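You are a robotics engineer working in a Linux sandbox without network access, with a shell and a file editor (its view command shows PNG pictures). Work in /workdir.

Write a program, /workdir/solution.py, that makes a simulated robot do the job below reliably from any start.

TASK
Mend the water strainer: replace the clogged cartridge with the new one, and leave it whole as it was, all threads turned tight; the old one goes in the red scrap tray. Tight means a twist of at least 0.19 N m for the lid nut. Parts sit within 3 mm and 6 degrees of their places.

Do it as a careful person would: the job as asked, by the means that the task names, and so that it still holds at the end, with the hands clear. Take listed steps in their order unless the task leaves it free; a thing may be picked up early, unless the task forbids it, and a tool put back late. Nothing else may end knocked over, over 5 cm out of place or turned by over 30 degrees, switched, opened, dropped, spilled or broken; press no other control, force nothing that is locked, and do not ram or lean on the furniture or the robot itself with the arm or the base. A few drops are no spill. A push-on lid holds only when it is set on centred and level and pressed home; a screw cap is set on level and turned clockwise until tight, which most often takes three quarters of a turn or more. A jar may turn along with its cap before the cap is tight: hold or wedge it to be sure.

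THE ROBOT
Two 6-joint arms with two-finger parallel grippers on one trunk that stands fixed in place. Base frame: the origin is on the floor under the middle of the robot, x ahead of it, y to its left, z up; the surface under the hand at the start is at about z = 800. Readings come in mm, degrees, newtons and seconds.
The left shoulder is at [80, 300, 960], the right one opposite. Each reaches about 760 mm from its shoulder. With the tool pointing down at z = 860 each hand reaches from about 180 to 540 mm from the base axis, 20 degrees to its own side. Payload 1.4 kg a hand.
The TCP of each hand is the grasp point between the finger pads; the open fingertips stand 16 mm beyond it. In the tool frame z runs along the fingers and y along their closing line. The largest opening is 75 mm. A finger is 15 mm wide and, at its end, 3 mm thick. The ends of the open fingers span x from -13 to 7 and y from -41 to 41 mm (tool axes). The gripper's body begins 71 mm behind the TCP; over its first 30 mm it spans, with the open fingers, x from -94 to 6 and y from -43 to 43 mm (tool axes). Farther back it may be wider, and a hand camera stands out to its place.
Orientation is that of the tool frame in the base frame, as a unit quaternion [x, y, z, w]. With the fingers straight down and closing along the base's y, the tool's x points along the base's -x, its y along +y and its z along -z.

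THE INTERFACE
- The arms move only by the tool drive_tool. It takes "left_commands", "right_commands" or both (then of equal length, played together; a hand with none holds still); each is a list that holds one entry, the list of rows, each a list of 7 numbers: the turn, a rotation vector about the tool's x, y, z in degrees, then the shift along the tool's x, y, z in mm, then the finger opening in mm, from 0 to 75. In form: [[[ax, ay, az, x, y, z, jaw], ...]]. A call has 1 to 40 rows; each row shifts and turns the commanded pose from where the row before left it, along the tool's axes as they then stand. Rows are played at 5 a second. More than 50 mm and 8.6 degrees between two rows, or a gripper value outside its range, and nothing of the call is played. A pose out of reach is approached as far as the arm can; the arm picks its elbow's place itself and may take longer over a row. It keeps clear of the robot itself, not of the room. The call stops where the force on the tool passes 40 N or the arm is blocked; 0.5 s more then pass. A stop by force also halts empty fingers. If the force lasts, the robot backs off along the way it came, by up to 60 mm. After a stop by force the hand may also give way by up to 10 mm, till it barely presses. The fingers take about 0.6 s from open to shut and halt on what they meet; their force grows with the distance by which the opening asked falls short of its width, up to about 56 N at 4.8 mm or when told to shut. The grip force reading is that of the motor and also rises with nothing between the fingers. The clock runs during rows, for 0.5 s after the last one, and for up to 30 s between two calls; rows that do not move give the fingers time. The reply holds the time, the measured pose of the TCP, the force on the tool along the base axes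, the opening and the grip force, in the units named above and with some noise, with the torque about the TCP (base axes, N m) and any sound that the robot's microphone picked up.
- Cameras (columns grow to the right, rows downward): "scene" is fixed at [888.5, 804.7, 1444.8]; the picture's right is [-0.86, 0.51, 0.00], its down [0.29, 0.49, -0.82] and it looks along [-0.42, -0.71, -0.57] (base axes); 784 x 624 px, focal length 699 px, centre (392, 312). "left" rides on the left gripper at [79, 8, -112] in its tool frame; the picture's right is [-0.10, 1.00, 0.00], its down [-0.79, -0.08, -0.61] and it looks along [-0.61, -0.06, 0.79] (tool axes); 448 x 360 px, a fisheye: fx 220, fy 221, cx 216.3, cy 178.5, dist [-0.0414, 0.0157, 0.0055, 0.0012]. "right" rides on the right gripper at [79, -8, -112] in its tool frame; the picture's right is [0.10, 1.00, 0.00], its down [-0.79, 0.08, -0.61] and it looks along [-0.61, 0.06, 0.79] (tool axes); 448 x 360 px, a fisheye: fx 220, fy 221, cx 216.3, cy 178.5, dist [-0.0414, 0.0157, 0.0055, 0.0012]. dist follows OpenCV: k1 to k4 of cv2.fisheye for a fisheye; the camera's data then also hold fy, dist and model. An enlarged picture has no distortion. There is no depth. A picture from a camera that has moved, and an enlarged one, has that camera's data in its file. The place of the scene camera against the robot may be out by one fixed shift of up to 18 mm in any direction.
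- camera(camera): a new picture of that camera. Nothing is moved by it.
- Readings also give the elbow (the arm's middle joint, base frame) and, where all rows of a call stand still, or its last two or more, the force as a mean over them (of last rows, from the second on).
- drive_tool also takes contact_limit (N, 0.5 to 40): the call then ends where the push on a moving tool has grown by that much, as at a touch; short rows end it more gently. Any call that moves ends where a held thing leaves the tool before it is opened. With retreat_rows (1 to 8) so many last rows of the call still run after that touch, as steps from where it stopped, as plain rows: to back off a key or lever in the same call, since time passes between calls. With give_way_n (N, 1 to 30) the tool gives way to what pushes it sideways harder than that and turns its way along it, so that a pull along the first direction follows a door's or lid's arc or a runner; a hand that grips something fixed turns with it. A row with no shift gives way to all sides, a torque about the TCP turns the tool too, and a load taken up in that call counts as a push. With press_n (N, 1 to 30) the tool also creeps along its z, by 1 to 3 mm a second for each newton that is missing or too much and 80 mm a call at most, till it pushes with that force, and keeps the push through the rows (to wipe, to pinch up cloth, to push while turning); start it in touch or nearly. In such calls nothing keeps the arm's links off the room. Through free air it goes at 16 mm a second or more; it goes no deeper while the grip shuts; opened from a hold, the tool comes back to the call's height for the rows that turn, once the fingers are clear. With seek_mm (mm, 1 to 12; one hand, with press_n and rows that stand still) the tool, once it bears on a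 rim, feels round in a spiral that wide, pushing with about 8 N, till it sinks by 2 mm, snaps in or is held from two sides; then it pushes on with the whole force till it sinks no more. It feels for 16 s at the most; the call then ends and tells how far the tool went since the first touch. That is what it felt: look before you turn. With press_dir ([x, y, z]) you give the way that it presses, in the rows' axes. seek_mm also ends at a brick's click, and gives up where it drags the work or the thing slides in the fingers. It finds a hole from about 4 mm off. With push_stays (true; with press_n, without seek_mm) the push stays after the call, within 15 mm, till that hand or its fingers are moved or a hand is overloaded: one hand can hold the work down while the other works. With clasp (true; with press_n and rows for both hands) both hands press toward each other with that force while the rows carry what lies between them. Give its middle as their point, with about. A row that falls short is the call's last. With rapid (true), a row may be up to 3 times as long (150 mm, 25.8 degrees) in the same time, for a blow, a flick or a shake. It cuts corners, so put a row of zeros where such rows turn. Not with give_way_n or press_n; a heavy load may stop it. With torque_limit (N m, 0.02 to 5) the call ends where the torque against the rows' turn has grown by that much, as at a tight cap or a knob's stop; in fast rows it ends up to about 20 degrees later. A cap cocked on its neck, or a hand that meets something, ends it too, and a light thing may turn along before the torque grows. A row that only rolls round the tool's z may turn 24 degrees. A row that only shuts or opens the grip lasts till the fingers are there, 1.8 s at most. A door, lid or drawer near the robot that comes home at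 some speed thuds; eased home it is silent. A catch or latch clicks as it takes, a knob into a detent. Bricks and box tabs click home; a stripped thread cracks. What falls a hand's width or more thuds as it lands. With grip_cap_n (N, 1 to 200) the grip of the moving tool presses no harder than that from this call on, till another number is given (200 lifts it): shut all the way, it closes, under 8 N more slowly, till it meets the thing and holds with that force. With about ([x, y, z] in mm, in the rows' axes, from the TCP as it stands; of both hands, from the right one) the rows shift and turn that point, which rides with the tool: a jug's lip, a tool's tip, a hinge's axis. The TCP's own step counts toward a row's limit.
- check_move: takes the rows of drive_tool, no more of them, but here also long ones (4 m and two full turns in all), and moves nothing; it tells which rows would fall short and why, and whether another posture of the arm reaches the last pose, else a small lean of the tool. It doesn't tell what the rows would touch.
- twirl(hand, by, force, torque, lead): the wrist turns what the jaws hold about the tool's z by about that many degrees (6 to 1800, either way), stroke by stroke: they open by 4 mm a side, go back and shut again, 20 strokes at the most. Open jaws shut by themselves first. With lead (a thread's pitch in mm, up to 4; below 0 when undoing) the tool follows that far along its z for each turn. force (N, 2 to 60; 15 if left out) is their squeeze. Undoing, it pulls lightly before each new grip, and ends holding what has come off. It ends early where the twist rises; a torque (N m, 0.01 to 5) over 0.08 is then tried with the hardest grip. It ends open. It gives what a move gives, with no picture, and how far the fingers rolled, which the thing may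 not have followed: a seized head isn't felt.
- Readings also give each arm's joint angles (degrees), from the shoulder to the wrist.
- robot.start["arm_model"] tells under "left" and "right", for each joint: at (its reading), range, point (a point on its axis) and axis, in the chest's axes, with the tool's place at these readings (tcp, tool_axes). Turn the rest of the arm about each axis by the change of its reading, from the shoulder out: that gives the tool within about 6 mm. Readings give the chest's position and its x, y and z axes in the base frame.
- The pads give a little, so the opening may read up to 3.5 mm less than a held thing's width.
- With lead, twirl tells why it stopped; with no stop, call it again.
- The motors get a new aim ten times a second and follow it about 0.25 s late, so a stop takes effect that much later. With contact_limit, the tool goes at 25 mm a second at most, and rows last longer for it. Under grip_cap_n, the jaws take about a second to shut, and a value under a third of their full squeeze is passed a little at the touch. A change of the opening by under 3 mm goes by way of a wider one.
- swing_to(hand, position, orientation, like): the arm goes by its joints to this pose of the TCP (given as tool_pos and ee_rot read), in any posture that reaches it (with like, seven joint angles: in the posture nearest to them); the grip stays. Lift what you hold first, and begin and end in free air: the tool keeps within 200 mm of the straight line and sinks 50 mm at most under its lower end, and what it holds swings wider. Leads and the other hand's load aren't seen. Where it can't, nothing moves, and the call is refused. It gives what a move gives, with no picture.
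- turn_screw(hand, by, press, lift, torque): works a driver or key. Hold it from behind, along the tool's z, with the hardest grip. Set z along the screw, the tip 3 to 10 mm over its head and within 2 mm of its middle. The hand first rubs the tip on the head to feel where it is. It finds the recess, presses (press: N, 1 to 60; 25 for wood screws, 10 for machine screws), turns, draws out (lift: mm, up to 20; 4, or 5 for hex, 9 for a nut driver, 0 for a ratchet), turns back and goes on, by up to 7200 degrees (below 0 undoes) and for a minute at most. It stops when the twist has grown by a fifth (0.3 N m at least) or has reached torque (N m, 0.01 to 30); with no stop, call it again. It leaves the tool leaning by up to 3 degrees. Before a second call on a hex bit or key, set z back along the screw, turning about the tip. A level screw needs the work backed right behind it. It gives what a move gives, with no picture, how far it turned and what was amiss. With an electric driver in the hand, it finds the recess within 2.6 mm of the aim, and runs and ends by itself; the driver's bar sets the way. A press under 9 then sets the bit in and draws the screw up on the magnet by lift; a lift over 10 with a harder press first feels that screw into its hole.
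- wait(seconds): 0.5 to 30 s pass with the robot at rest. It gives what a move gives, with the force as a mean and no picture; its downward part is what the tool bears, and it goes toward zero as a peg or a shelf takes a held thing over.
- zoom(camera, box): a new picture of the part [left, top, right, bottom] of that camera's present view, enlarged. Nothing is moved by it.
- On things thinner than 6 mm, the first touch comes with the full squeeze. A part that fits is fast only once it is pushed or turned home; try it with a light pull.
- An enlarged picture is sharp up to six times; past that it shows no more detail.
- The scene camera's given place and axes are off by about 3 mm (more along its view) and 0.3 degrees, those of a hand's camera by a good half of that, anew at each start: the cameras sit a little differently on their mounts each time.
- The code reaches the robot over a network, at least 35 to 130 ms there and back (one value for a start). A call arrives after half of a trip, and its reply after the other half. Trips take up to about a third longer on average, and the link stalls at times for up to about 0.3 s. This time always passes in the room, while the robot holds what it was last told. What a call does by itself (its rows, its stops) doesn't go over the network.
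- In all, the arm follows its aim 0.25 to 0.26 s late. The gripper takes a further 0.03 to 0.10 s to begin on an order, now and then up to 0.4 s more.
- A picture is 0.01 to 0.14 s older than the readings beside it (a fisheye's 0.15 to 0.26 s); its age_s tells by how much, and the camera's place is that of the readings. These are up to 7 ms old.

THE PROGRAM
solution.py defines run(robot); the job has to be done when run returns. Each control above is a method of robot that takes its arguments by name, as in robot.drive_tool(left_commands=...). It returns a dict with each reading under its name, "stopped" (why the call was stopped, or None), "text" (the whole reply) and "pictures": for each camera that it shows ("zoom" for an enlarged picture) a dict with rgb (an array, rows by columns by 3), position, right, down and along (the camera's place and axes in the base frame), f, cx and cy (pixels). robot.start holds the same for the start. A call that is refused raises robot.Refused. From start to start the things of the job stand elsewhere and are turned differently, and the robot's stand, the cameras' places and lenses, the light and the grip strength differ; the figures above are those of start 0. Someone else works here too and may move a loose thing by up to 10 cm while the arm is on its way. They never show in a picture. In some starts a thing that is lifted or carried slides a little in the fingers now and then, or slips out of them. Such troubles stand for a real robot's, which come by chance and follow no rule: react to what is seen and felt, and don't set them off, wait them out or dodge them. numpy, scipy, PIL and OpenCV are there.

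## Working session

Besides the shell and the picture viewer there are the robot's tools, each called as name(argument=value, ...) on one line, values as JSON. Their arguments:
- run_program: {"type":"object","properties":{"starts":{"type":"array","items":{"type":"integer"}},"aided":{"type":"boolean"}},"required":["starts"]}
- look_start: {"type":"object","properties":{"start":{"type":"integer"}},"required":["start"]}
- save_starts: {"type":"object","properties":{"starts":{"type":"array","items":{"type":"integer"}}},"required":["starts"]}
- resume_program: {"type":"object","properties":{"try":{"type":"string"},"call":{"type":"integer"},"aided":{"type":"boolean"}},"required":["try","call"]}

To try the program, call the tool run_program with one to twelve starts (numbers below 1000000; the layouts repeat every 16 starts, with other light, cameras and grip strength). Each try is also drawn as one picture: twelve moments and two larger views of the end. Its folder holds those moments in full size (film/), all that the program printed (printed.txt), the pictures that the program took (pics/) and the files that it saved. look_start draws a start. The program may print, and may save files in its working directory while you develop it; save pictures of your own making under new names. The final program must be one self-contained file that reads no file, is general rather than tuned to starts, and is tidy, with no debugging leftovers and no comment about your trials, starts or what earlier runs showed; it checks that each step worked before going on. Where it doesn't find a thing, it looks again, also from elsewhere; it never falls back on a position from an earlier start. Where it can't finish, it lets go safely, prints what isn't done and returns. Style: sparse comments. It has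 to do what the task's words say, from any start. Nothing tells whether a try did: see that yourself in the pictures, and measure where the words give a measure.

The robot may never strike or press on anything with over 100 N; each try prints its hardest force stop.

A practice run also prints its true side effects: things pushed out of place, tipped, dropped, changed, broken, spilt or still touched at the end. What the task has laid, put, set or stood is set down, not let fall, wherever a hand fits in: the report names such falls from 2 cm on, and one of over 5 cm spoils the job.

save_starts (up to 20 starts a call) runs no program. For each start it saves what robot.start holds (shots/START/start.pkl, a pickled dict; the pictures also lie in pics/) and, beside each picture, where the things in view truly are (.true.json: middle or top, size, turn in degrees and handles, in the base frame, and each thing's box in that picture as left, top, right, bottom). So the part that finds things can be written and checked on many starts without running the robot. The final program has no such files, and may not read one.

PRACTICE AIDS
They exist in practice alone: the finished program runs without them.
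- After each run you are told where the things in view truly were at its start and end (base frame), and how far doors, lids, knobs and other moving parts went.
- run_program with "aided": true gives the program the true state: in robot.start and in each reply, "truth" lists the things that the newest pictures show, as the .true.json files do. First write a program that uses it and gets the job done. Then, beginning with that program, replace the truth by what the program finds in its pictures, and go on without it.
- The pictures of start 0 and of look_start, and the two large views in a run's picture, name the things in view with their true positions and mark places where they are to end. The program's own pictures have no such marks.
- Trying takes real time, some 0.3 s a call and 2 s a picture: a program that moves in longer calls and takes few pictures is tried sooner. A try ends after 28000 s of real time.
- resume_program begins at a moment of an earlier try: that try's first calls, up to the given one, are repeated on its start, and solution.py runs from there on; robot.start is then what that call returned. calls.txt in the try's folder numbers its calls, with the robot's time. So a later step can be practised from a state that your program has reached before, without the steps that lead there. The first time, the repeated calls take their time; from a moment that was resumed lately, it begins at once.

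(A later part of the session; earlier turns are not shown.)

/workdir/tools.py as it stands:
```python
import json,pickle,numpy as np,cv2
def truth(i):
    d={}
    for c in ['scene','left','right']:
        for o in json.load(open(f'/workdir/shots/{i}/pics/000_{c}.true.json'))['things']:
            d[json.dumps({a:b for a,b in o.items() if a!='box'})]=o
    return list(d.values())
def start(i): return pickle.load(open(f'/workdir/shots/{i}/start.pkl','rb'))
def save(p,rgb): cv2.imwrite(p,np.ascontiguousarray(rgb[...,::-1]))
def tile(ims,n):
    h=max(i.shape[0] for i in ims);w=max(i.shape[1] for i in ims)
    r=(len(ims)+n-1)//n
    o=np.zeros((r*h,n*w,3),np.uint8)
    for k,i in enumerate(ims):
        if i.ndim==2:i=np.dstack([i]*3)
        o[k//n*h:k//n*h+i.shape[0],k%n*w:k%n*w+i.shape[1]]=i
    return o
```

```bash
cd /workdir; ls -R runs/002_start0 | head -60; cat runs/002_start0/calls.txt | cut -c1-200 | head; sed 's/left_[a-z_ ]*: [^|]*|//g; s/chest.*//' runs/002_start0/printed.txt | cut -c1-700 | tail -n +3; head -2 runs/002_start0/printed.txt
```

```text
runs/002_start0:
calls.txt
film
film.png
log.pkl
pics
printed.txt
solution.py

runs/002_start0/film:
00_0s.png
01_0s.png
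02_5s.png
03_5s.png
04_5s.png
05_12s.png
06_12s.png
07_18s.png
08_18s.png
09_18s.png
10_21s.png
11_21s.png

runs/002_start0/pics:
000_left.json
000_left.png
000_right.json
000_right.png
000_scene.json
000_scene.png
002_right.json
002_right.png
003_zoom.json
003_zoom.png
005_right.json
005_right.png
006_zoom.json
006_zoom.png
007_zoom.json
007_zoom.png
012_right.json
012_right.png
013_zoom.json
013_zoom.png
014_zoom.json
014_zoom.png
016_right.json
016_right.png
017_zoom.json
017_zoom.png
018_zoom.json
018_zoom.png
022_right.json
022_right.png
023_zoom.json
023_zoom.png
025_right.json
025_right.png
026_zoom.json
026_zoom.png
1 2.4 s drive_tool
2 2.5 s camera
3 2.6 s zoom
4 4.0 s drive_tool
5 4.0 s camera
6 4.1 s zoom
7 4.1 s zoom
8 5.3 s drive_tool
9 6.5 s drive_tool
10 8.1 s drive_tool
{'strainer body': {'name': 'strainer body', 'centre': [378.0, -104.0, 830.0], 'size': [200.0, 52.0, 61.0], 'yaw': -77.0, 'tilt': 0, 'foot_top_z': [800.0, 861.0]}, 'new cartridge': {'name': 'new cartridge', 'centre': [478.0, -89.0, 825.0], 'size': [32.0, 32.0, 50.0], 'yaw': 152.0, 'tilt': 0, 'foot_top_z': [800.0, 850.0]}, 'strainer lid': {'name': 'strainer lid', 'centre': [378.0, -104.0, 854.0], 'size': [140.0, 52.0, 24.0], 'yaw': -77.0, 'tilt': 0, 'foot_top_z': [842.0, 866.0]}, 'lid nut': {'name': 'lid nut', 'centre': [391.0, -159.0, 858.0], 'size': [25.0, 25.0, 16.0], 'yaw': -77.0, 'tilt': 0, 'foot_top_z': [850.0, 866.0]}, 'red scrap tray': {'name': 'red scrap tray', 'top': [418.0, 113.0, 8
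go [ 378. -104.  960.] t: 2.4 |          right_tool_pos: [373.7, -107.5, 962.9] | right_ee_rot: [-0.118, 0.993, 0.003, -0.004] | right_ft_force: [-4.3, -2.5, -2.0] | right_mean force: [-4.0, -2.64, -2.12] | right_ft_torque: [0.03, 0.05, 0.04] | right_grip_width: 75.0 | right_grasp_force: 0.1 | right_joint angles: [29.4, 31.9, 0.0, 67.5, 80.8, 89.5, 15.8] | right_elbow: [199.3, -221.8, 1184.0] | right joints allow a turn about the tool's z of: [100.0, -140.0] | 
   err [-4.3 -3.5  2.9] [0.29 0.49 0.55]
cam taken ['right']
zoom 1.81 times; it has an f, cx and cy of its own ['zoom']
go [ 378. -104.  910.] t: 4.0 |          right_tool_pos: [379.7, -103.9, 919.3] | right_ee_rot: [-0.118, 0.993, 0.007, 0.006] | right_ft_force: [0.2, 0.3, 0.8] | right_mean force: [0.53, -0.39, 1.12] | right_ft_torque: [0.02, 0.05, 0.04] | right_grip_width: 75.0 | right_grasp_force: 0.1 | right_joint angles: [29.5, 32.5, 0.0, 76.3, 70.2, 89.5, 16.0] | right_elbow: [197.7, -218.9, 1183.4] | right joints allow a turn about the tool's z of: [100.0, -140.0] | 
   err [1.7 0.1 9.3] [ 0.87 -0.59  0.55]
cam taken ['right']
zoom 1.58 times; it has an f, cx and cy of its own ['zoom']
zoom 4.18 times; it has an f, cx and cy of its own ['zoom']
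go [ 378. -104.  910.] t: 5.3 |          right_tool_pos: [379.8, -103.9, 919.1] | right_ee_rot: [-0.118, 0.993, 0.007, 0.006] | right_ft_force: [0.9, 0.2, 1.7] | right_mean force: [0.15, -0.04, 1.35] | right_ft_torque: [0.0, 0.03, 0.02] | right_grip_width: 75.0 | right_grasp_force: 0.1 | right_joint angles: [29.5, 32.6, 0.0, 76.3, 70.2, 89.5, 16.0] | right_elbow: [197.7, -218.9, 1183.4] | right joints allow a turn about the tool's z of: [100.0, -140.0] | 
   err [1.8 0.1 9.1] [ 0.87 -0.59  0.55]
go [ 378. -104.  910.] t: 6.5 |          right_tool_pos: [379.7, -103.9, 919.0] | right_ee_rot: [-0.118, 0.993, 0.007, 0.006] | right_ft_force: [1.4, 1.2, 1.7] | right_mean force: [0.39, 0.16, 1.18] | right_ft_torque: [0.01, 0.04, 0.01] | right_grip_width: 75.0 | right_grasp_force: 0.1 | right_joint angles: [29.5, 32.6, 0.0, 76.3, 70.2, 89.5, 16.0] | right_elbow: [197.7, -218.9, 1183.4] | right joints allow a turn about the tool's z of: [100.0, -140.0] | 
   err [1.7 0.1 9. ] [ 0.87 -0.59  0.55]
go [ 391. -159.  895.] t: 8.1 |          right_tool_pos: [389.2, -157.2, 890.0] | right_ee_rot: [-0.11, 0.994, -0.001, -0.013] | right_ft_force: [4.5, 1.8, -0.8] | right_mean force: [4.51, 1.7, 0.04] | right_ft_torque: [-0.01, 0.03, -0.06] | right_grip_width: 75.0 | right_grasp_force: 0.0 | right_joint angles: [22.1, 32.4, 0.0, 83.7, 65.3, 89.7, 9.5] | right_elbow: [209.0, -237.5, 1181.4] | right joints allow a turn about the tool's z of: [110.0, -130.0] | 
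   err [-1.8  1.8 -5. ] [-0.28  1.47 -0.37]
cam taken ['right']
zoom 1.58 times; it has an f, cx and cy of its own ['zoom']
zoom 4.18 times; it has an f, cx and cy of its own ['zoom']
go [ 391. -159.  895.] t: 9.9 |          right_tool_pos: [388.9, -157.4, 890.3] | right_ee_rot: [-0.112, 0.994, -0.001, -0.012] | right_ft_force: [5.3, 2.5, 0.5] | right_mean force: [4.41, 2.16, 0.38] | right_ft_torque: [0.01, 0.06, -0.03] | right_grip_width: 0.0 | right_grasp_force: 42.4 | right_joint angles: [22.1, 32.3, 0.0, 83.8, 65.3, 89.7, 9.4] | right_elbow: [209.9, -238.9, 1183.5] | right joints allow a turn about the tool's z of: [110.0, -130.0] | 
   err [-2.1  1.6 -4.7] [-0.27  1.35 -0.14]
cam taken ['right']
zoom 1.58 times; it has an f, cx and cy of its own ['zoom']
zoom 4.18 times; it has an f, cx and cy of its own ['zoom']
go [ 391. -159.  930.] t: 11.6 |          right_tool_pos: [387.7, -158.2, 921.0] | right_ee_rot: [-0.111, 0.994, -0.001, -0.014] | right_ft_force: [-1.0, 0.1, -1.8] | right_mean force: [0.11, 0.02, -1.68] | right_ft_torque: [0.03, -0.04, -0.01] | right_grip_width: 74.9 | right_grasp_force: 0.2 | right_joint angles: [22.1, 31.0, 0.0, 78.8, 71.8, 89.7, 9.3] | right_elbow: [206.7, -244.3, 1185.9] | right joints allow a turn about the tool's z of: [110.0, -130.0] | 
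   err [-3.3  0.8 -9. ] [-0.3   1.58 -0.26]
go [ 435. -372.  930.] t: 14.4 |          right_tool_pos: [433.5, -370.0, 933.2] | right_ee_rot: [0.101, 0.995, -0.001, 0.007] | right_ft_force: [-5.5, 0.6, -0.7] | right_mean force: [-5.4, 0.99, -1.42] | right_ft_torque: [0.03, -0.04, -0.03] | right_grip_width: 74.9 | right_grasp_force: 0.1 | right_joint angles: [-10.6, 34.2, 0.0, 70.5, 74.5, 90.1, 0.9] | right_elbow: [226.1, -331.0, 1178.6] | right joints allow a turn about the tool's z of: [120.0, -120.0] | 
   err [-1.5  2.   3.2] [-0.19 -0.79 -0.59]
cam taken ['right']
zoom 1.06 times; it has an f, cx and cy of its own ['zoom']
go [ 455. -372.  870.] t: 16.1 |          right_tool_pos: [455.1, -372.2, 879.7] | right_ee_rot: [0.099, 0.995, -0.002, 0.009] | right_ft_force: [0.5, 0.1, 0.8] | right_mean force: [0.19, -0.56, 1.21] | right_ft_torque: [0.05, 0.06, 0.0] | right_grip_width: 74.9 | right_grasp_force: 0.2 | right_joint angles: [-10.4, 40.7, 0.0, 72.1, 66.2, 90.1, 0.9] | right_elbow: [250.8, -335.3, 1160.5] | right joints allow a turn about the tool's z of: [120.0, -120.0] | 
   err [ 0.1 -0.2  9.7] [-0.33 -1.   -0.36]
cam taken ['right']
zoom 1.06 times; it has an f, cx and cy of its own ['zoom']
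zoom 2.83 times; it has an f, cx and cy of its own ['zoom']
go [ 455. -372.  930.] t: 18.1 |          right_tool_pos: [452.7, -371.4, 925.8] | right_ee_rot: [0.099, 0.995, -0.001, -0.003] | right_ft_force: [-4.0, 1.1, -2.1] | right_mean force: [-3.1, 0.54, -1.66] | right_ft_torque: [0.02, -0.05, -0.01] | right_grip_width: 74.9 | right_grasp_force: 0.1 | right_joint angles: [-10.4, 40.7, 0.0, 61.8, 77.8, 90.1, 0.9] | right_elbow: [250.8, -335.3, 1160.5] | right joints allow a turn about the tool's z of: [120.0, -120.0] | 
   err [-2.3  0.6 -4.2] [-0.08  0.35 -0.36]
go [478. -89. 900.] t: 21.1 |         right_tool_pos: [476.5, -108.0, 908.0] | right_ee_rot: [-0.002, 1.0, 0.008, 0.011] | right_ft_force: [-4.4, -2.4, -0.4] | right_ft_torque: [0.03, -0.03, 0.06] | right_grip_width: 74.9 | right_grasp_force: 0.1 | right_joint angles: [22.5, 58.9, 0.0, 32.8, 86.8, 89.6, 22.3] | right_elbow: [287.4, -207.5, 1096.8] | right hand out of reach, approached as far as the arm can: row 12 (row 12: joint 4 at its end (1 is at the shoulder); short by 20.0 mm and 1.0 degrees) | right joints allow a turn about the tool's z of: [90.0, -10.0] | 
   err [ -1.5 -19.    8. ] [ 0.92 -1.26  0.23]
cam taken ['right']
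zoom 2.83 times; it has an f, cx and cy of its own ['zoom']
z 3.92 times; it has an f, cx and cy of its own ['zoom']
/workdir/runs/002_start0 ['.link', 'solution.py', 'printed.txt', 'pics']
dict_keys(['stopped', 'text', 't', 'left_tool_pos', 'left_ee_rot', 'left_ft_force', 'left_ft_torque', 'left_grip_width', 'left_grasp_force', 'left_joint angles', 'left_elbow', 'right_tool_pos', 'right_ee_rot', 'right_ft_force', 'right_ft_torque', 'right_grip_width', 'right_grasp_force', 'right_joint angles', 'right_elbow', 'chest position', 'chest axes', 'truth', 'pictures', 'arm_model'])
```

```bash
cd /workdir; python3 -c "
from tools import *
L=pickle.load(open('runs/002_start0/log.pkl','rb'))
z=[r['pictures']['zoom'] for t,r in L if 'zoom' in r.get('pictures',{})]
for p in z: print({a:(b if a!='rgb' else b.shape) for a,b in p.items()})
save('v/a.png',tile([p['rgb'] for p in z[:6]],3))
save('v/b.png',tile([p['rgb'] for p in z[6:]],3))
print(L[1][1].keys(), L[0][1].keys(), L[2][1].keys())
"
```

```text
{'position': array([ 298.9, -133.5, 1075.7]), 'right': array([-0.3292,  0.9442,  0.007 ]), 'down': array([0.7509, 0.2573, 0.6082]), 'along': array([ 0.5724,  0.2055, -0.7938]), 'f': 399.2, 'cx': 213.8, 'cy': 315.3, 'age_s': 0.204, 'rgb': (448, 448, 3)}
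{'position': array([ 303.2, -130.7, 1030.3]), 'right': array([-0.3282,  0.9446,  0.0105]), 'down': array([0.7403, 0.2503, 0.624 ]), 'along': array([ 0.5868,  0.2125, -0.7813]), 'f': 346.6, 'cx': 214.4, 'cy': 309.1, 'age_s': 0.221, 'rgb': (448, 448, 3)}
{'position': array([ 303.2, -130.7, 1030.2]), 'right': array([-0.3282,  0.9446,  0.0105]), 'down': array([0.7402, 0.2503, 0.6241]), 'along': array([ 0.5868,  0.2125, -0.7813]), 'f': 919.3, 'cx': 206.4, 'cy': 396.0, 'age_s': 0.214, 'rgb': (448, 448, 3)}
{'position': array([ 316. , -181.1, 1003.9]), 'right': array([-0.314 ,  0.9495,  0.0036]), 'down': array([0.7656, 0.2509, 0.5925]), 'along': array([ 0.5616,  0.1888, -0.8056]), 'f': 346.6, 'cx': 214.4, 'cy': 309.1, 'age_s': 0.211, 'rgb': (448, 448, 3)}
{'position': array([ 316. , -181.2, 1003.9]), 'right': array([-0.3141,  0.9494,  0.0036]), 'down': array([0.7655, 0.251 , 0.5925]), 'along': array([ 0.5616,  0.1888, -0.8056]), 'f': 919.3, 'cx': 206.4, 'cy': 396.0, 'age_s': 0.224, 'rgb': (448, 448, 3)}
{'position': array([ 315.5, -181.5, 1004.2]), 'right': array([-0.3151,  0.9491,  0.0039]), 'down': array([0.7648, 0.2514, 0.5932]), 'along': array([ 0.562,  0.19 , -0.805]), 'f': 346.6, 'cx': 214.4, 'cy': 309.1, 'age_s': 0.205, 'rgb': (448, 448, 3)}
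{'position': array([ 315.5, -181.5, 1004.2]), 'right': array([-0.3151,  0.9491,  0.0039]), 'down': array([0.7648, 0.2514, 0.5932]), 'along': array([ 0.562,  0.19 , -0.805]), 'f': 919.3, 'cx': 206.4, 'cy': 396.0, 'age_s': 0.218, 'rgb': (448, 448, 3)}
{'position': array([ 352.7, -360.5, 1044.7]), 'right': array([ 0.1033,  0.9947, -0.0037]), 'down': array([ 0.7779, -0.0785,  0.6234]), 'along': array([ 0.6198, -0.0674, -0.7819]), 'f': 233.1, 'cx': 214.8, 'cy': 359.2, 'age_s': 0.217, 'rgb': (448, 448, 3)}
{'position': array([ 373.7, -363.1,  990.5]), 'right': array([ 0.0995,  0.995 , -0.0039]), 'down': array([ 0.7754, -0.075 ,  0.6269]), 'along': array([ 0.6236, -0.0654, -0.779 ]), 'f': 233.1, 'cx': 214.8, 'cy': 359.2, 'age_s': 0.208, 'rgb': (448, 448, 3)}
{'position': array([ 373.7, -363.1,  990.5]), 'right': array([ 0.0995,  0.995 , -0.0039]), 'down': array([ 0.7754, -0.075 ,  0.6269]), 'along': array([ 0.6236, -0.0654, -0.779 ]), 'f': 623.4, 'cx': 210.9, 'cy': 364.4, 'age_s': 0.211, 'rgb': (448, 448, 3)}
{'position': array([ 394.2, -116.8, 1018.5]), 'right': array([-0.1004,  0.9949,  0.0125]), 'down': array([0.7739, 0.0702, 0.6294]), 'along': array([ 0.6254,  0.0729, -0.777 ]), 'f': 623.4, 'cx': 210.9, 'cy': 349.6, 'age_s': 0.206, 'rgb': (448, 448, 3)}
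{'position': array([ 888.5,  804.7, 1444.8]), 'right': array([-0.8575,  0.5145,  0.    ]), 'down': array([ 0.2923,  0.4872, -0.8229]), 'along': array([-0.4233, -0.7057, -0.5682]), 'f': 2738.4, 'cx': 635.0, 'cy': 574.6, 'age_s': 0.105, 'rgb': (624, 784, 3)}
dict_keys(['stopped', 'text', 'taken', 'truth', 'pictures']) dict_keys(['stopped', 'text', 't', 'left_tool_pos', 'left_ee_rot', 'left_ft_force', 'left_mean force', 'left_ft_torque', 'left_grip_width', 'left_grasp_force', 'left_joint angles', 'left_elbow', 'right_tool_pos', 'right_ee_rot', 'right_ft_force', 'right_mean force', 'right_ft_torque', 'right_grip_width', 'right_grasp_force', 'right_joint angles', 'right_elbow', "right joints allow a turn about the tool's z of", 'chest position', 'chest axes', 'truth', 'pictures']) dict_keys(['stopped', 'text', '1.81 times; it has an f, cx and cy of its own', 'truth', 'pictures'])
```

View /workdir/v/a.png

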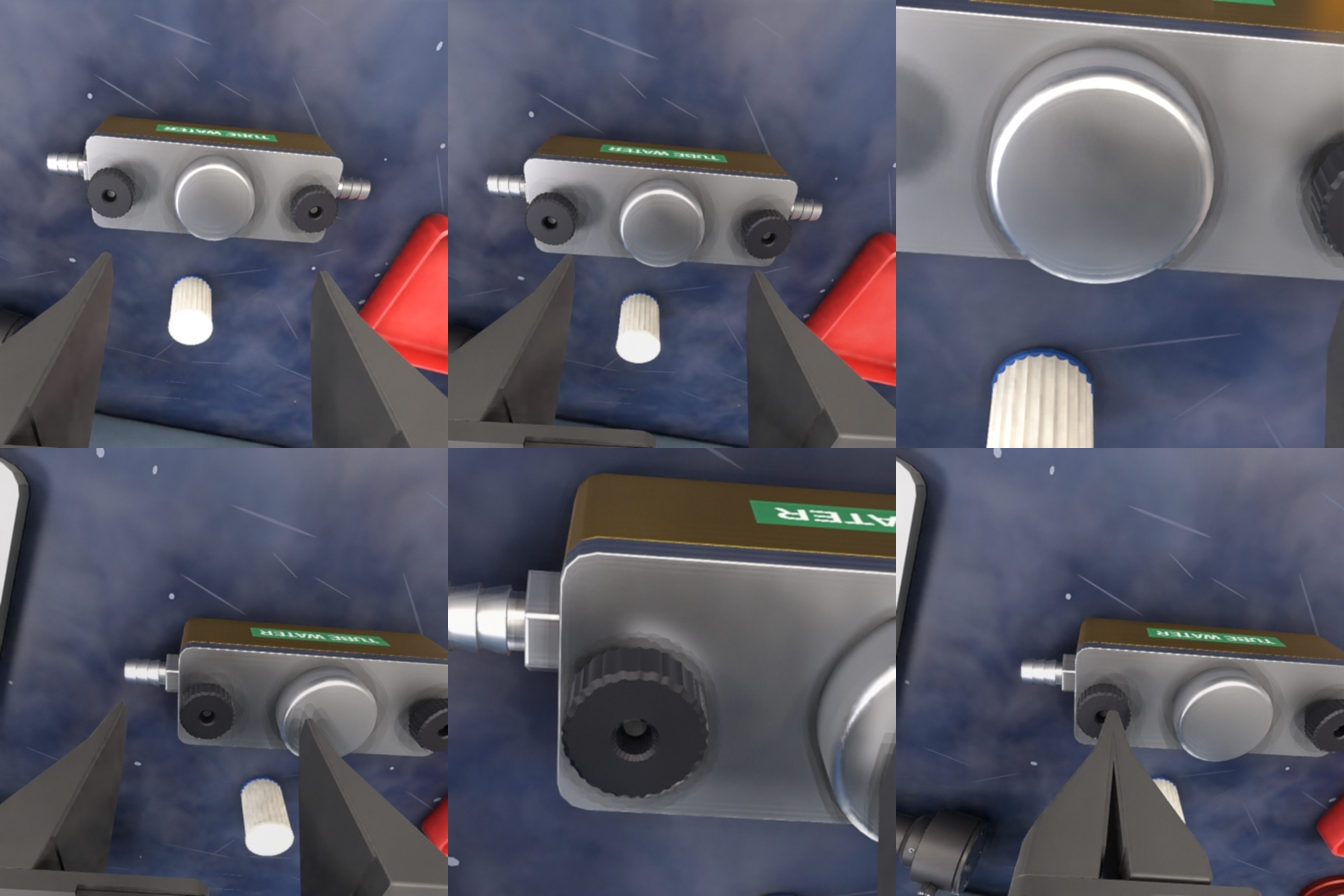

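View /workdir/v/b.png

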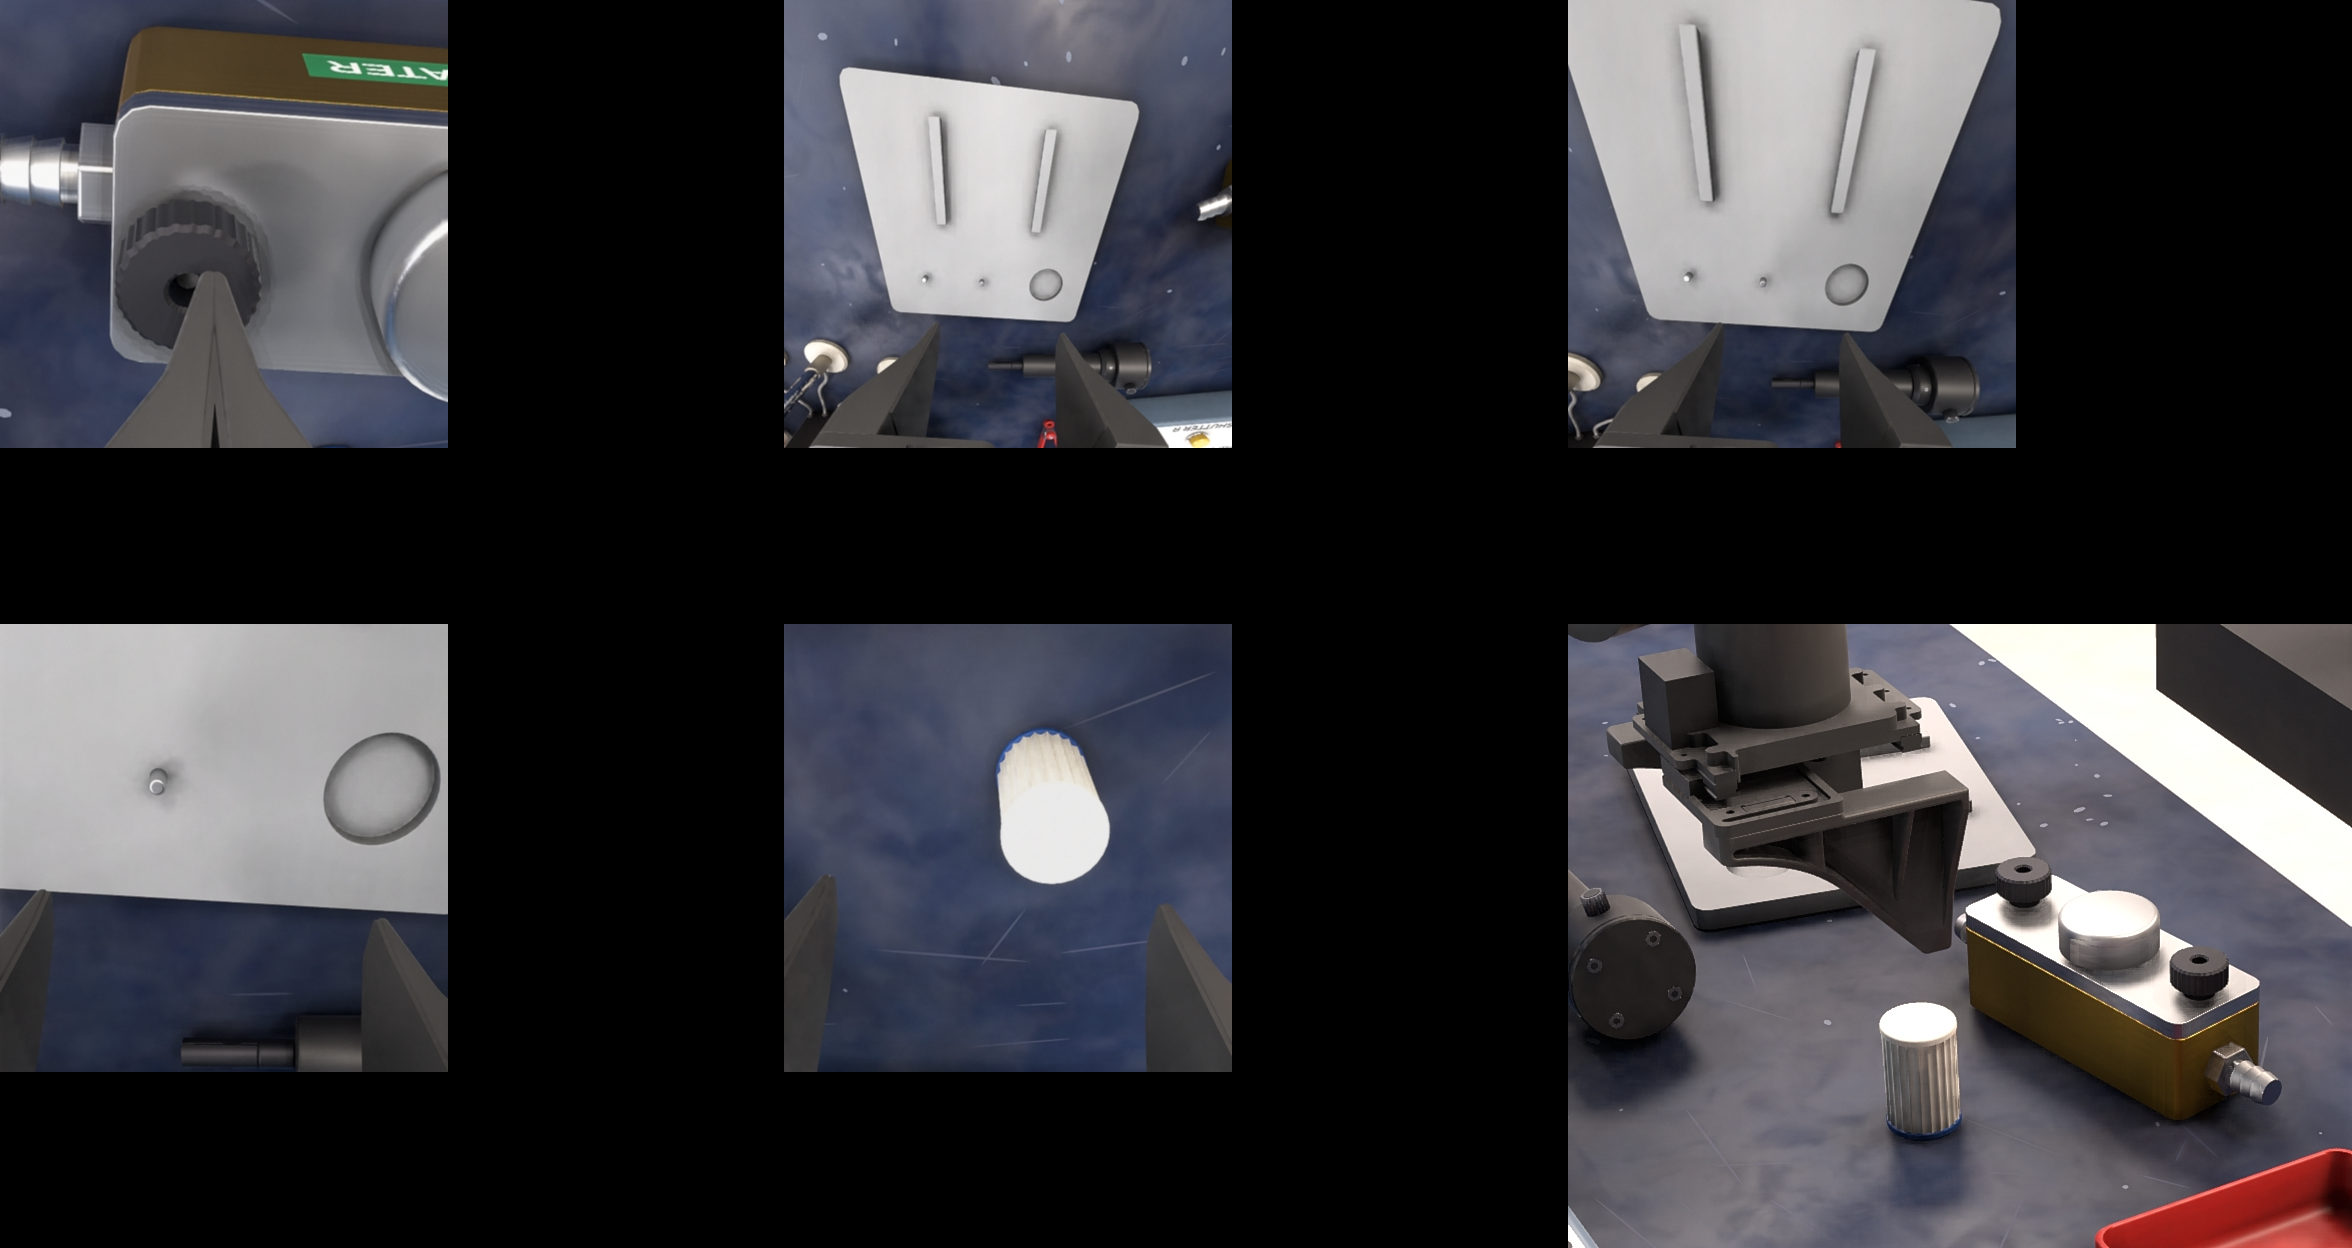

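save_starts(starts=[16,17,18,19,20,21,22,23,24,25,26,27,28,29,30,31])

```text
shots/16: start.pkl, pics/000_scene.true.json, pics/000_right.true.json, pics/000_left.true.json
shots/17: start.pkl, pics/000_scene.true.json, pics/000_right.true.json, pics/000_left.true.json
shots/18: start.pkl, pics/000_scene.true.json, pics/000_right.true.json, pics/000_left.true.json
shots/19: start.pkl, pics/000_scene.true.json, pics/000_right.true.json, pics/000_left.true.json
shots/20: start.pkl, pics/000_scene.true.json, pics/000_right.true.json, pics/000_left.true.json
shots/21: start.pkl, pics/000_scene.true.json, pics/000_right.true.json, pics/000_left.true.json
shots/22: start.pkl, pics/000_scene.true.json, pics/000_right.true.json, pics/000_left.true.json
shots/23: start.pkl, pics/000_scene.true.json, pics/000_right.true.json, pics/000_left.true.json
shots/24: start.pkl, pics/000_scene.true.json, pics/000_right.true.json, pics/000_left.true.json
shots/25: start.pkl, pics/000_scene.true.json, pics/000_right.true.json, pics/000_left.true.json
shots/26: start.pkl, pics/000_scene.true.json, pics/000_right.true.json, pics/000_left.true.json
shots/27: start.pkl, pics/000_scene.true.json, pics/000_right.true.json, pics/000_left.true.json
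shots/28: start.pkl, pics/000_scene.true.json, pics/000_right.true.json, pics/000_left.true.json
shots/29: start.pkl, pics/000_scene.true.json, pics/000_right.true.json, pics/000_left.true.json
shots/30: start.pkl, pics/000_scene.true.json, pics/000_right.true.json, pics/000_left.true.json
shots/31: start.pkl, pics/000_scene.true.json, pics/000_right.true.json, pics/000_left.true.json
```

```bash
cd /workdir; cat > kin.py <<'E'
import numpy as np
from scipy.spatial.transform import Rotation as Rot
def rot(v): return Rot.from_rotvec(v,degrees=True).as_matrix()
def rotvec(R): return Rot.from_matrix(R).as_rotvec(degrees=True)
def down(yaw): return rot([0,0,yaw])@np.diag([-1.,1,-1])
class Kin:
    def __init__(s,start,h):
        m=start['arm_model'][h];k=[0,1,3,4,5,6]
        s.q0=np.array(m['at'])[k];s.rng=np.array(m['range'])[k]
        s.pt=np.array(m['point'])[k]+start['chest position'];s.ax=np.array(m['axis'])[k]
        s.ax/=np.linalg.norm(s.ax,axis=1)[:,None]
        s.tcp=np.array(m['tcp'])+start['chest position'];s.R0=Rot.from_matrix(np.array(m['tool_axes']).T).as_matrix()
    def fk(s,q):
        R=np.eye(3);t=np.zeros(3);ax=[];pt=[]
        for i in range(6):
            ax.append(R@s.ax[i]);pt.append(R@s.pt[i]+t)
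            Ri=rot(s.ax[i]*(q[i]-s.q0[i]))
            t=t+R@(s.pt[i]-Ri@s.pt[i]);R=R@Ri
        p=R@s.tcp+t;ax=np.array(ax)
        J=np.vstack([np.radians(np.cross(ax,p-np.array(pt))).T,ax.T])
        return p,R@s.R0,J
    def ik(s,p,R,q=None):
        q=s.q0.copy() if q is None else np.array(q,float)
        for _ in range(40):
            a,B,J=s.fk(q);e=np.r_[p-a,rotvec(R@B.T)]
            if np.abs(e).max()<.01: return q
            d=np.linalg.solve(J.T@J+1e-3*np.eye(6),J.T@e);q=q+d*min(1,25/np.abs(d).max())
        return None
E
python3 -c "
from tools import *
from kin import *
for i in [0,16,1,17,13,29]:
    T=truth(i); s=start(i)
    g=lambda n:[ (o.get('centre'),o['yaw']) for o in T if o['name']==n]
    print(i,g('strainer body'),g('new cartridge'),g('scrap tray'),g('spares board'),s['right_tool_pos'],s['pictures']['scene']['position'])
L=pickle.load(open('runs/002_start0/log.pkl','rb'))
K=Kin(start(0),'right')
for t,r in L:
    if 'right_tool_pos' in r:
        q=np.array(r['right_joint angles'])[[0,1,3,4,5,6]]
        p,R,J=K.fk(q);print(np.round(p-r['right_tool_pos'],1),np.round(rotvec(R@Rot.from_quat(r['right_ee_rot']).as_matrix().T),2), end=' ')
        if t.startswith('go'):
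            pc=np.array([float(x) for x in t[4:-1].split()]);yaw=13 if pc[1]>-200 else -11
            print('cmd-q',np.round(K.ik(pc,down(yaw),q)-q,2),r.get('right_mean force'))
for z in [820,840,860,880,900,920,940,960,1000]:
    for x in range(300,700,2):
        q=K.ik(np.array([x,-300,z]),down(0))
        if q is None or q[3]>88 or q[2]<2: print(z,'wrist radius',x-60+44,q);break
"
```

```text
0 [([378.0, -104.0, 830.0], -77.0)] [([478.0, -89.0, 825.0], 152.0)] [([418.0, 113.0, 815.0], -89.0)] [([395.0, -372.0, 810.0], -101.0)] [310.1, -244.2, 1030.6] [ 888.5  804.7 1444.8]
16 [([378.0, -104.0, 830.0], -77.0)] [([478.0, -89.0, 825.0], 152.0)] [([418.0, 113.0, 815.0], -89.0)] [([395.0, -372.0, 810.0], -101.0)] [308.3, -246.3, 1031.0] [1030.8 -370.8 1480.2]
1 [([436.0, -58.0, 830.0], -61.0)] [([543.0, -94.0, 825.0], 14.0)] [([511.0, 146.0, 815.0], -94.0)] [([463.0, -309.0, 810.0], -94.0)] [291.2, -171.1, 1033.2] [-214.4  784.1 1194.1]
17 [([436.0, -58.0, 830.0], -61.0)] [([543.0, -94.0, 825.0], 14.0)] [([511.0, 146.0, 815.0], -94.0)] [([463.0, -309.0, 810.0], -94.0)] [284.7, -173.6, 1031.2] [-144.2  709.4 1433.4]
13 [([472.0, 77.0, 830.0], -120.0)] [([392.0, -111.0, 831.0], -97.0)] [([369.0, 265.0, 815.0], -104.0)] [([340.0, -165.0, 810.0], -97.0)] [397.3, -300.1, 884.1] [ 909.9  919.1 1519.2]
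29 [([472.0, 77.0, 830.0], -120.0)] [([392.0, -111.0, 831.0], -97.0)] [([369.0, 265.0, 815.0], -104.0)] [([340.0, -165.0, 810.0], -97.0)] [397.1, -300.9, 884.6] [ 987.6  797.2 1593.5]
[ 0.3 -0.1  0.4] [ 0.05 -0.08  0.05] cmd-q [ 0.3   1.1  -1.03 -0.27  0.5   0.91] [-4.0, -2.64, -2.12]
[0.1 0.5 0.3] [ 0.05 -0.04 -0.04] cmd-q [ 0.2   0.8   1.08 -0.88  0.5   0.71] [0.53, -0.39, 1.12]
[-0.   0.5 -0.1] [ 0.    0.05 -0.04] cmd-q [ 0.2   0.7   1.08 -0.88  0.5   0.71] [0.15, -0.04, 1.35]
[0.1 0.5 0. ] [ 0.    0.05 -0.04] cmd-q [ 0.2   0.7   1.08 -0.88  0.5   0.71] [0.39, 0.16, 1.18]
[ 0.1 -0.2 -0.1] [ 0.03 -0.06 -0.03] cmd-q [-0.13 -1.39  0.71 -0.72  0.3  -0.52] [4.51, 1.7, 0.04]
[ 0.1 -0.3 -0.2] [ 0.01  0.05 -0.16] cmd-q [-0.13 -1.29  0.61 -0.72  0.3  -0.42] [4.41, 2.16, 0.38]
[-0.1 -0.1 -0.2] [-0.03  0.01  0.06] cmd-q [-0.13 -1.13 -0.67  0.2   0.3  -0.32] [0.11, 0.02, -1.68]
[0.2 0.6 0.1] [-0.06  0.02  0.1 ] cmd-q [-0.3   1.37 -1.3   0.73 -0.1  -0.79] [-5.4, 0.99, -1.42]
[-0.   0.2 -0.2] [0.05 0.04 0.07] cmd-q [-0.01  1.49 -0.17 -0.31 -0.1  -0.31] [0.19, -0.56, 1.21]
[ 0.  -0.1 -0.1] [ 0.03 -0.04  0.07] cmd-q [-0.01  0.37 -1.66  0.99 -0.1  -0.31] [-3.1, 0.54, -1.66]
[ 0.2  0.  -0. ] [ 0.02  0.02 -0.02] Traceback (most recent call last):
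  File "<string>", line 16, in <module>
    print('cmd-q',np.round(K.ik(pc,down(yaw),q)-q,2),r.get('right_mean force'))
                           ~~~~~~~~~~~~~~~~~~~~^~
TypeError: unsupported operand type(s) for -: 'NoneType' and 'float'
```

```bash
cd /workdir; python3 -c "
from tools import *
from kin import *
K=Kin(start(0),'right')
print(K.pt,K.tcp)
for lean in [0,3,6,10,20]:
  print('lean',lean,end=': ')
  for z in [820,840,860,880,900,920,940,960,1000]:
    q=None
    for x in range(300,700,2):
        q2=K.ik(np.array([x,-300,z]),rot([0,-lean,0])@down(0),q)
        if q2 is None or q2[3]>88 or q2[2]<2: print(z,'r',x-60, 'lim' if q2 is not None else 'far',end=' | ');break
        q=q2
  print()
for i in range(16):
    T=truth(i)
    d=lambda c:(int(np.hypot(c[0]-60,c[1]-300)),int(np.hypot(c[0]-60,c[1]+300)))
    g=lambda n:[ d(o.get('centre',o.get('top'))) for o in T if o['name']==n]
    print(i,'nuts',g('lid nut'),'lid',g('strainer lid'),'new',g('new cartridge'),'tray',g('red scrap tray'),'board',g('spares board'))
"
```

```text
[[  60.1 -299.9  919.1]
 [  79.8 -296.2  960. ]
 [ 109.6 -290.7 1222.2]
 [ 352.9 -245.5 1271.3]
 [ 392.2 -238.2 1197.6]
 [ 353.6 -245.1 1162. ]] [ 310.3 -244.  1030.8]
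lean 0: 820 r 484 far | 840 r 478 lim | 860 r 472 lim | 880 r 464 lim | 900 r 454 lim | 920 r 442 lim | 940 r 428 lim | 960 r 408 lim | 1000 r 356 lim | 
lean 3: 820 r 496 far | 840 r 492 far | 860 r 486 far | 880 r 478 lim | 900 r 470 lim | 920 r 458 lim | 940 r 446 lim | 960 r 428 lim | 1000 r 382 lim | 
lean 6: 820 r 508 far | 840 r 504 far | 860 r 498 far | 880 r 492 far | 900 r 484 lim | 920 r 474 lim | 940 r 462 lim | 960 r 448 lim | 1000 r 408 lim | 
lean 10: 820 r 526 far | 840 r 520 far | 860 r 516 far | 880 r 508 far | 900 r 502 far | 920 r 494 far | 940 r 484 far | 960 r 470 lim | 1000 r 436 lim | 
lean 20: 820 r 568 far | 840 r 564 far | 860 r 558 far | 880 r 552 far | 900 r 546 far | 920 r 538 far | 940 r 528 far | 960 r 518 far | 1000 r 496 far | 
0 nuts [(464, 394), (565, 359)] lid [(514, 373)] new [(571, 468)] tray [(403, 546)] board [(750, 342)]
1 nuts [(466, 454), (573, 446)] lid [(519, 447)] new [(623, 525)] tray [(476, 634)] board [(730, 403)]
2 nuts [(498, 525), (507, 419)] lid [(499, 471)] new [(357, 408)] tray [(374, 571)] board [(636, 308)]
3 nuts [(489, 496), (561, 433)] lid [(524, 463)] new [(707, 470)] tray [(411, 571)] board [(700, 335)]
4 nuts [(540, 479), (606, 416)] lid [(572, 445)] new [(428, 357)] tray [(368, 508)] board [(731, 336)]
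5 nuts [(424, 595), (454, 499)] lid [(436, 547)] new [(371, 419)] tray [(346, 682)] board [(579, 361)]
6 nuts [(453, 532), (488, 436)] lid [(468, 484)] new [(671, 481)] tray [(366, 619)] board [(638, 348)]
7 nuts [(424, 507), (518, 469)] lid [(471, 484)] new [(640, 407)] tray [(361, 613)] board [(682, 370)]
8 nuts [(435, 504), (526, 461)] lid [(479, 480)] new [(335, 431)] tray [(307, 558)] board [(627, 298)]
9 nuts [(353, 432), (462, 459)] lid [(407, 442)] new [(606, 448)] tray [(365, 609)] board [(539, 298)]
10 nuts [(431, 625), (454, 529)] lid [(440, 577)] new [(533, 497)] tray [(329, 684)] board [(574, 377)]
11 nuts [(369, 494), (480, 489)] lid [(424, 488)] new [(554, 558)] tray [(337, 635)] board [(615, 345)]
12 nuts [(500, 571), (501, 465)] lid [(498, 518)] new [(701, 418)] tray [(353, 604)] board [(569, 292)]
13 nuts [(473, 612), (469, 505)] lid [(468, 558)] new [(528, 382)] tray [(310, 643)] board [(542, 310)]
14 nuts [(409, 489), (458, 391)] lid [(430, 439)] new [(491, 515)] tray [(292, 589)] board [(658, 324)]
15 nuts [(344, 547), (436, 500)] lid [(388, 521)] new [(538, 569)] tray [(436, 729)] board [(574, 394)]
```

```bash
cd /workdir; cat > exlib.py <<'E'
import pickle, cv2
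LOG=[]
def project(cam,P):
    d=np.asarray(P,float)-cam['position']
    x,y,z=d@cam['right'],d@cam['down'],d@cam['along']
    if 'dist' in cam:
        r=np.hypot(x,y)+1e-9;t=np.arctan2(r,z);k=cam['dist']
        s=t*(1+k[0]*t**2+k[1]*t**4+k[2]*t**6+k[3]*t**8)/r
        return np.stack([cam['cx']+cam['f']*x*s,cam['cy']+cam['fy']*y*s],-1)
    return np.stack([cam['cx']+cam['f']*x/z,cam['cy']+cam['f']*y/z],-1)
class Hand:
    def __init__(s,robot,h):
        s.robot=robot;s.h=h;st=robot.start
        s.K=Kin(st if 'arm_model' in st else pickle.load(open('/workdir/shots/0/start.pkl','rb')),h)
        s.take(st); s.cp,s.cR=s.p.copy(),s.R.copy();s.jaw=75
        c=st['pictures'].get(h) if 'pictures' in st else None
        if c: s.cam0=dict(c,position=(c['position']-s.p)@s.R,right=c['right']@s.R,down=c['down']@s.R,along=c['along']@s.R)
    def take(s,r):
        h=s.h;s.r=r;s.p=np.array(r[h+'_tool_pos']);s.R=Rot.from_quat(r[h+'_ee_rot']).as_matrix();s.q=np.array(r[h+'_joint angles'])[[0,1,3,4,5,6]]
    def rec(s,tag,r,**k):
        if s.h+'_tool_pos' in r: s.take(r)
        LOG.append(dict(tag=tag,h=s.h,r=r,p=s.p,R=s.R,q=s.q,cp=s.cp,cR=s.cR,**k))
    def show(s,tag=''):
        r=s.r;h=s.h
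        extra=[l for l in r['text'].split('\n') if not l.startswith(('t:','left_','right_','chest')) and 'joints allow' not in l]
        print(tag,'t',r['t'],'p',s.p,'e',np.round(s.p-s.cp,1),np.round(rotvec(s.R@s.cR.T),1),'F',r.get(h+'_mean force',r[h+'_ft_force']),'T',r[h+'_ft_torque'],'w',r[h+'_grip_width'],r[h+'_grasp_force'],'q',s.q,r['stopped'],extra)
    def go(s,p,R,jaw=None,hold=2,step=25,**kw):
        if jaw is not None: s.jaw=jaw
        p=np.array(p,float);rv=rotvec(s.cR.T@R)
        n=int(max(1,np.ceil(np.linalg.norm(p-s.cp)/step),np.ceil(np.linalg.norm(rv)/7)))
        rows=[];Rc=s.cR;d=(p-s.cp)/n
        for i in range(n):
            rows.append([*(rv/n),*(Rc.T@d),s.jaw]); Rc=Rc@rot(rv/n)
        rows+=[[0,0,0,0,0,0,s.jaw]]*hold
        r=s.robot.drive_tool(**{s.h+'_commands':[[list(map(float,x)) for x in rows]]},**kw)
        s.cp,s.cR=p,R;s.rec('go',r)
    def box(s,P,pad=10):
        u=project(s.cam0,(np.array(P)-s.p)@s.R);a=u.min(0)-pad;b=u.max(0)+pad
        c=(a+b)/2;w=min(max(b-a)/2,130);c=np.clip(c,[w+30,w],[448-30-w,360-w])
        return [int(c[0]-w),int(c[1]-w),int(c[0]+w),int(c[1]+w)]
    def zoom(s,box,tag='zoom',**k):
        r=s.robot.zoom(camera=s.h,box=box);s.rec(tag,r,box=box,**k);return r['pictures']['zoom']
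def dump(): pickle.dump(LOG,open('log.pkl','wb'))
E
cat > ex2.py <<'E'
def run(robot):
    T={o['name']:o for o in robot.start['truth']}
    b=T['strainer body'];c=np.array(b['centre']);Rb=rot([0,0,b['yaw']])
    P=[np.r_[c[:2],0]+Rb@[x,y,z] for x in(-72,72) for y in(-28,28) for z in (800,866)]
    rng=np.random.default_rng(int(c[0]))
    for h,sy in [('right',-300),('left',300)]:
        H=Hand(robot,h);p0,R0=H.p.copy(),H.R.copy()
        H.zoom([150,110,290,200],'fing')
        if H.p[2]<940: H.go([H.p[0],H.p[1],940],H.R)
        az=np.degrees(np.arctan2(c[1]-sy,c[0]-60))
        first=True
        for k in range(14):
            for _ in range(200):
                p=np.r_[c[:2]+rng.uniform(-45,45,2),rng.uniform(905,950)]
                yaw=az+rng.uniform(-100,100)*(k>3);lean=rng.choice([0,0,10,20,30])
                R=rot([0,0,yaw])@rot([0,-lean,0])@down(0)
                q=H.K.ik(p,R)
                if q is not None and q[3]<86 and q[2]>20 and abs(q[5])<110 and (first or np.linalg.norm(rotvec(R@H.cR.T))<70): break
            else: continue
            if first: H.go(np.r_[p[:2]*.7+.3*H.p[:2],945],rot([0,0,az])@rot([0,-15,0])@down(0))
            first=False
            H.go(p,R);H.show(f'{h} {k}')
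            H.zoom(H.box(P),body=b)
        H.go([300,sy*.6,960],down(0),jaw=0)
        H.zoom([190,115,250,175],'fing0')
        H.go([300,sy*.6,1000],down(0),jaw=75)
    dump()
E
cat kin.py exlib.py ex2.py > solution.py
```

```text
(no output)
```

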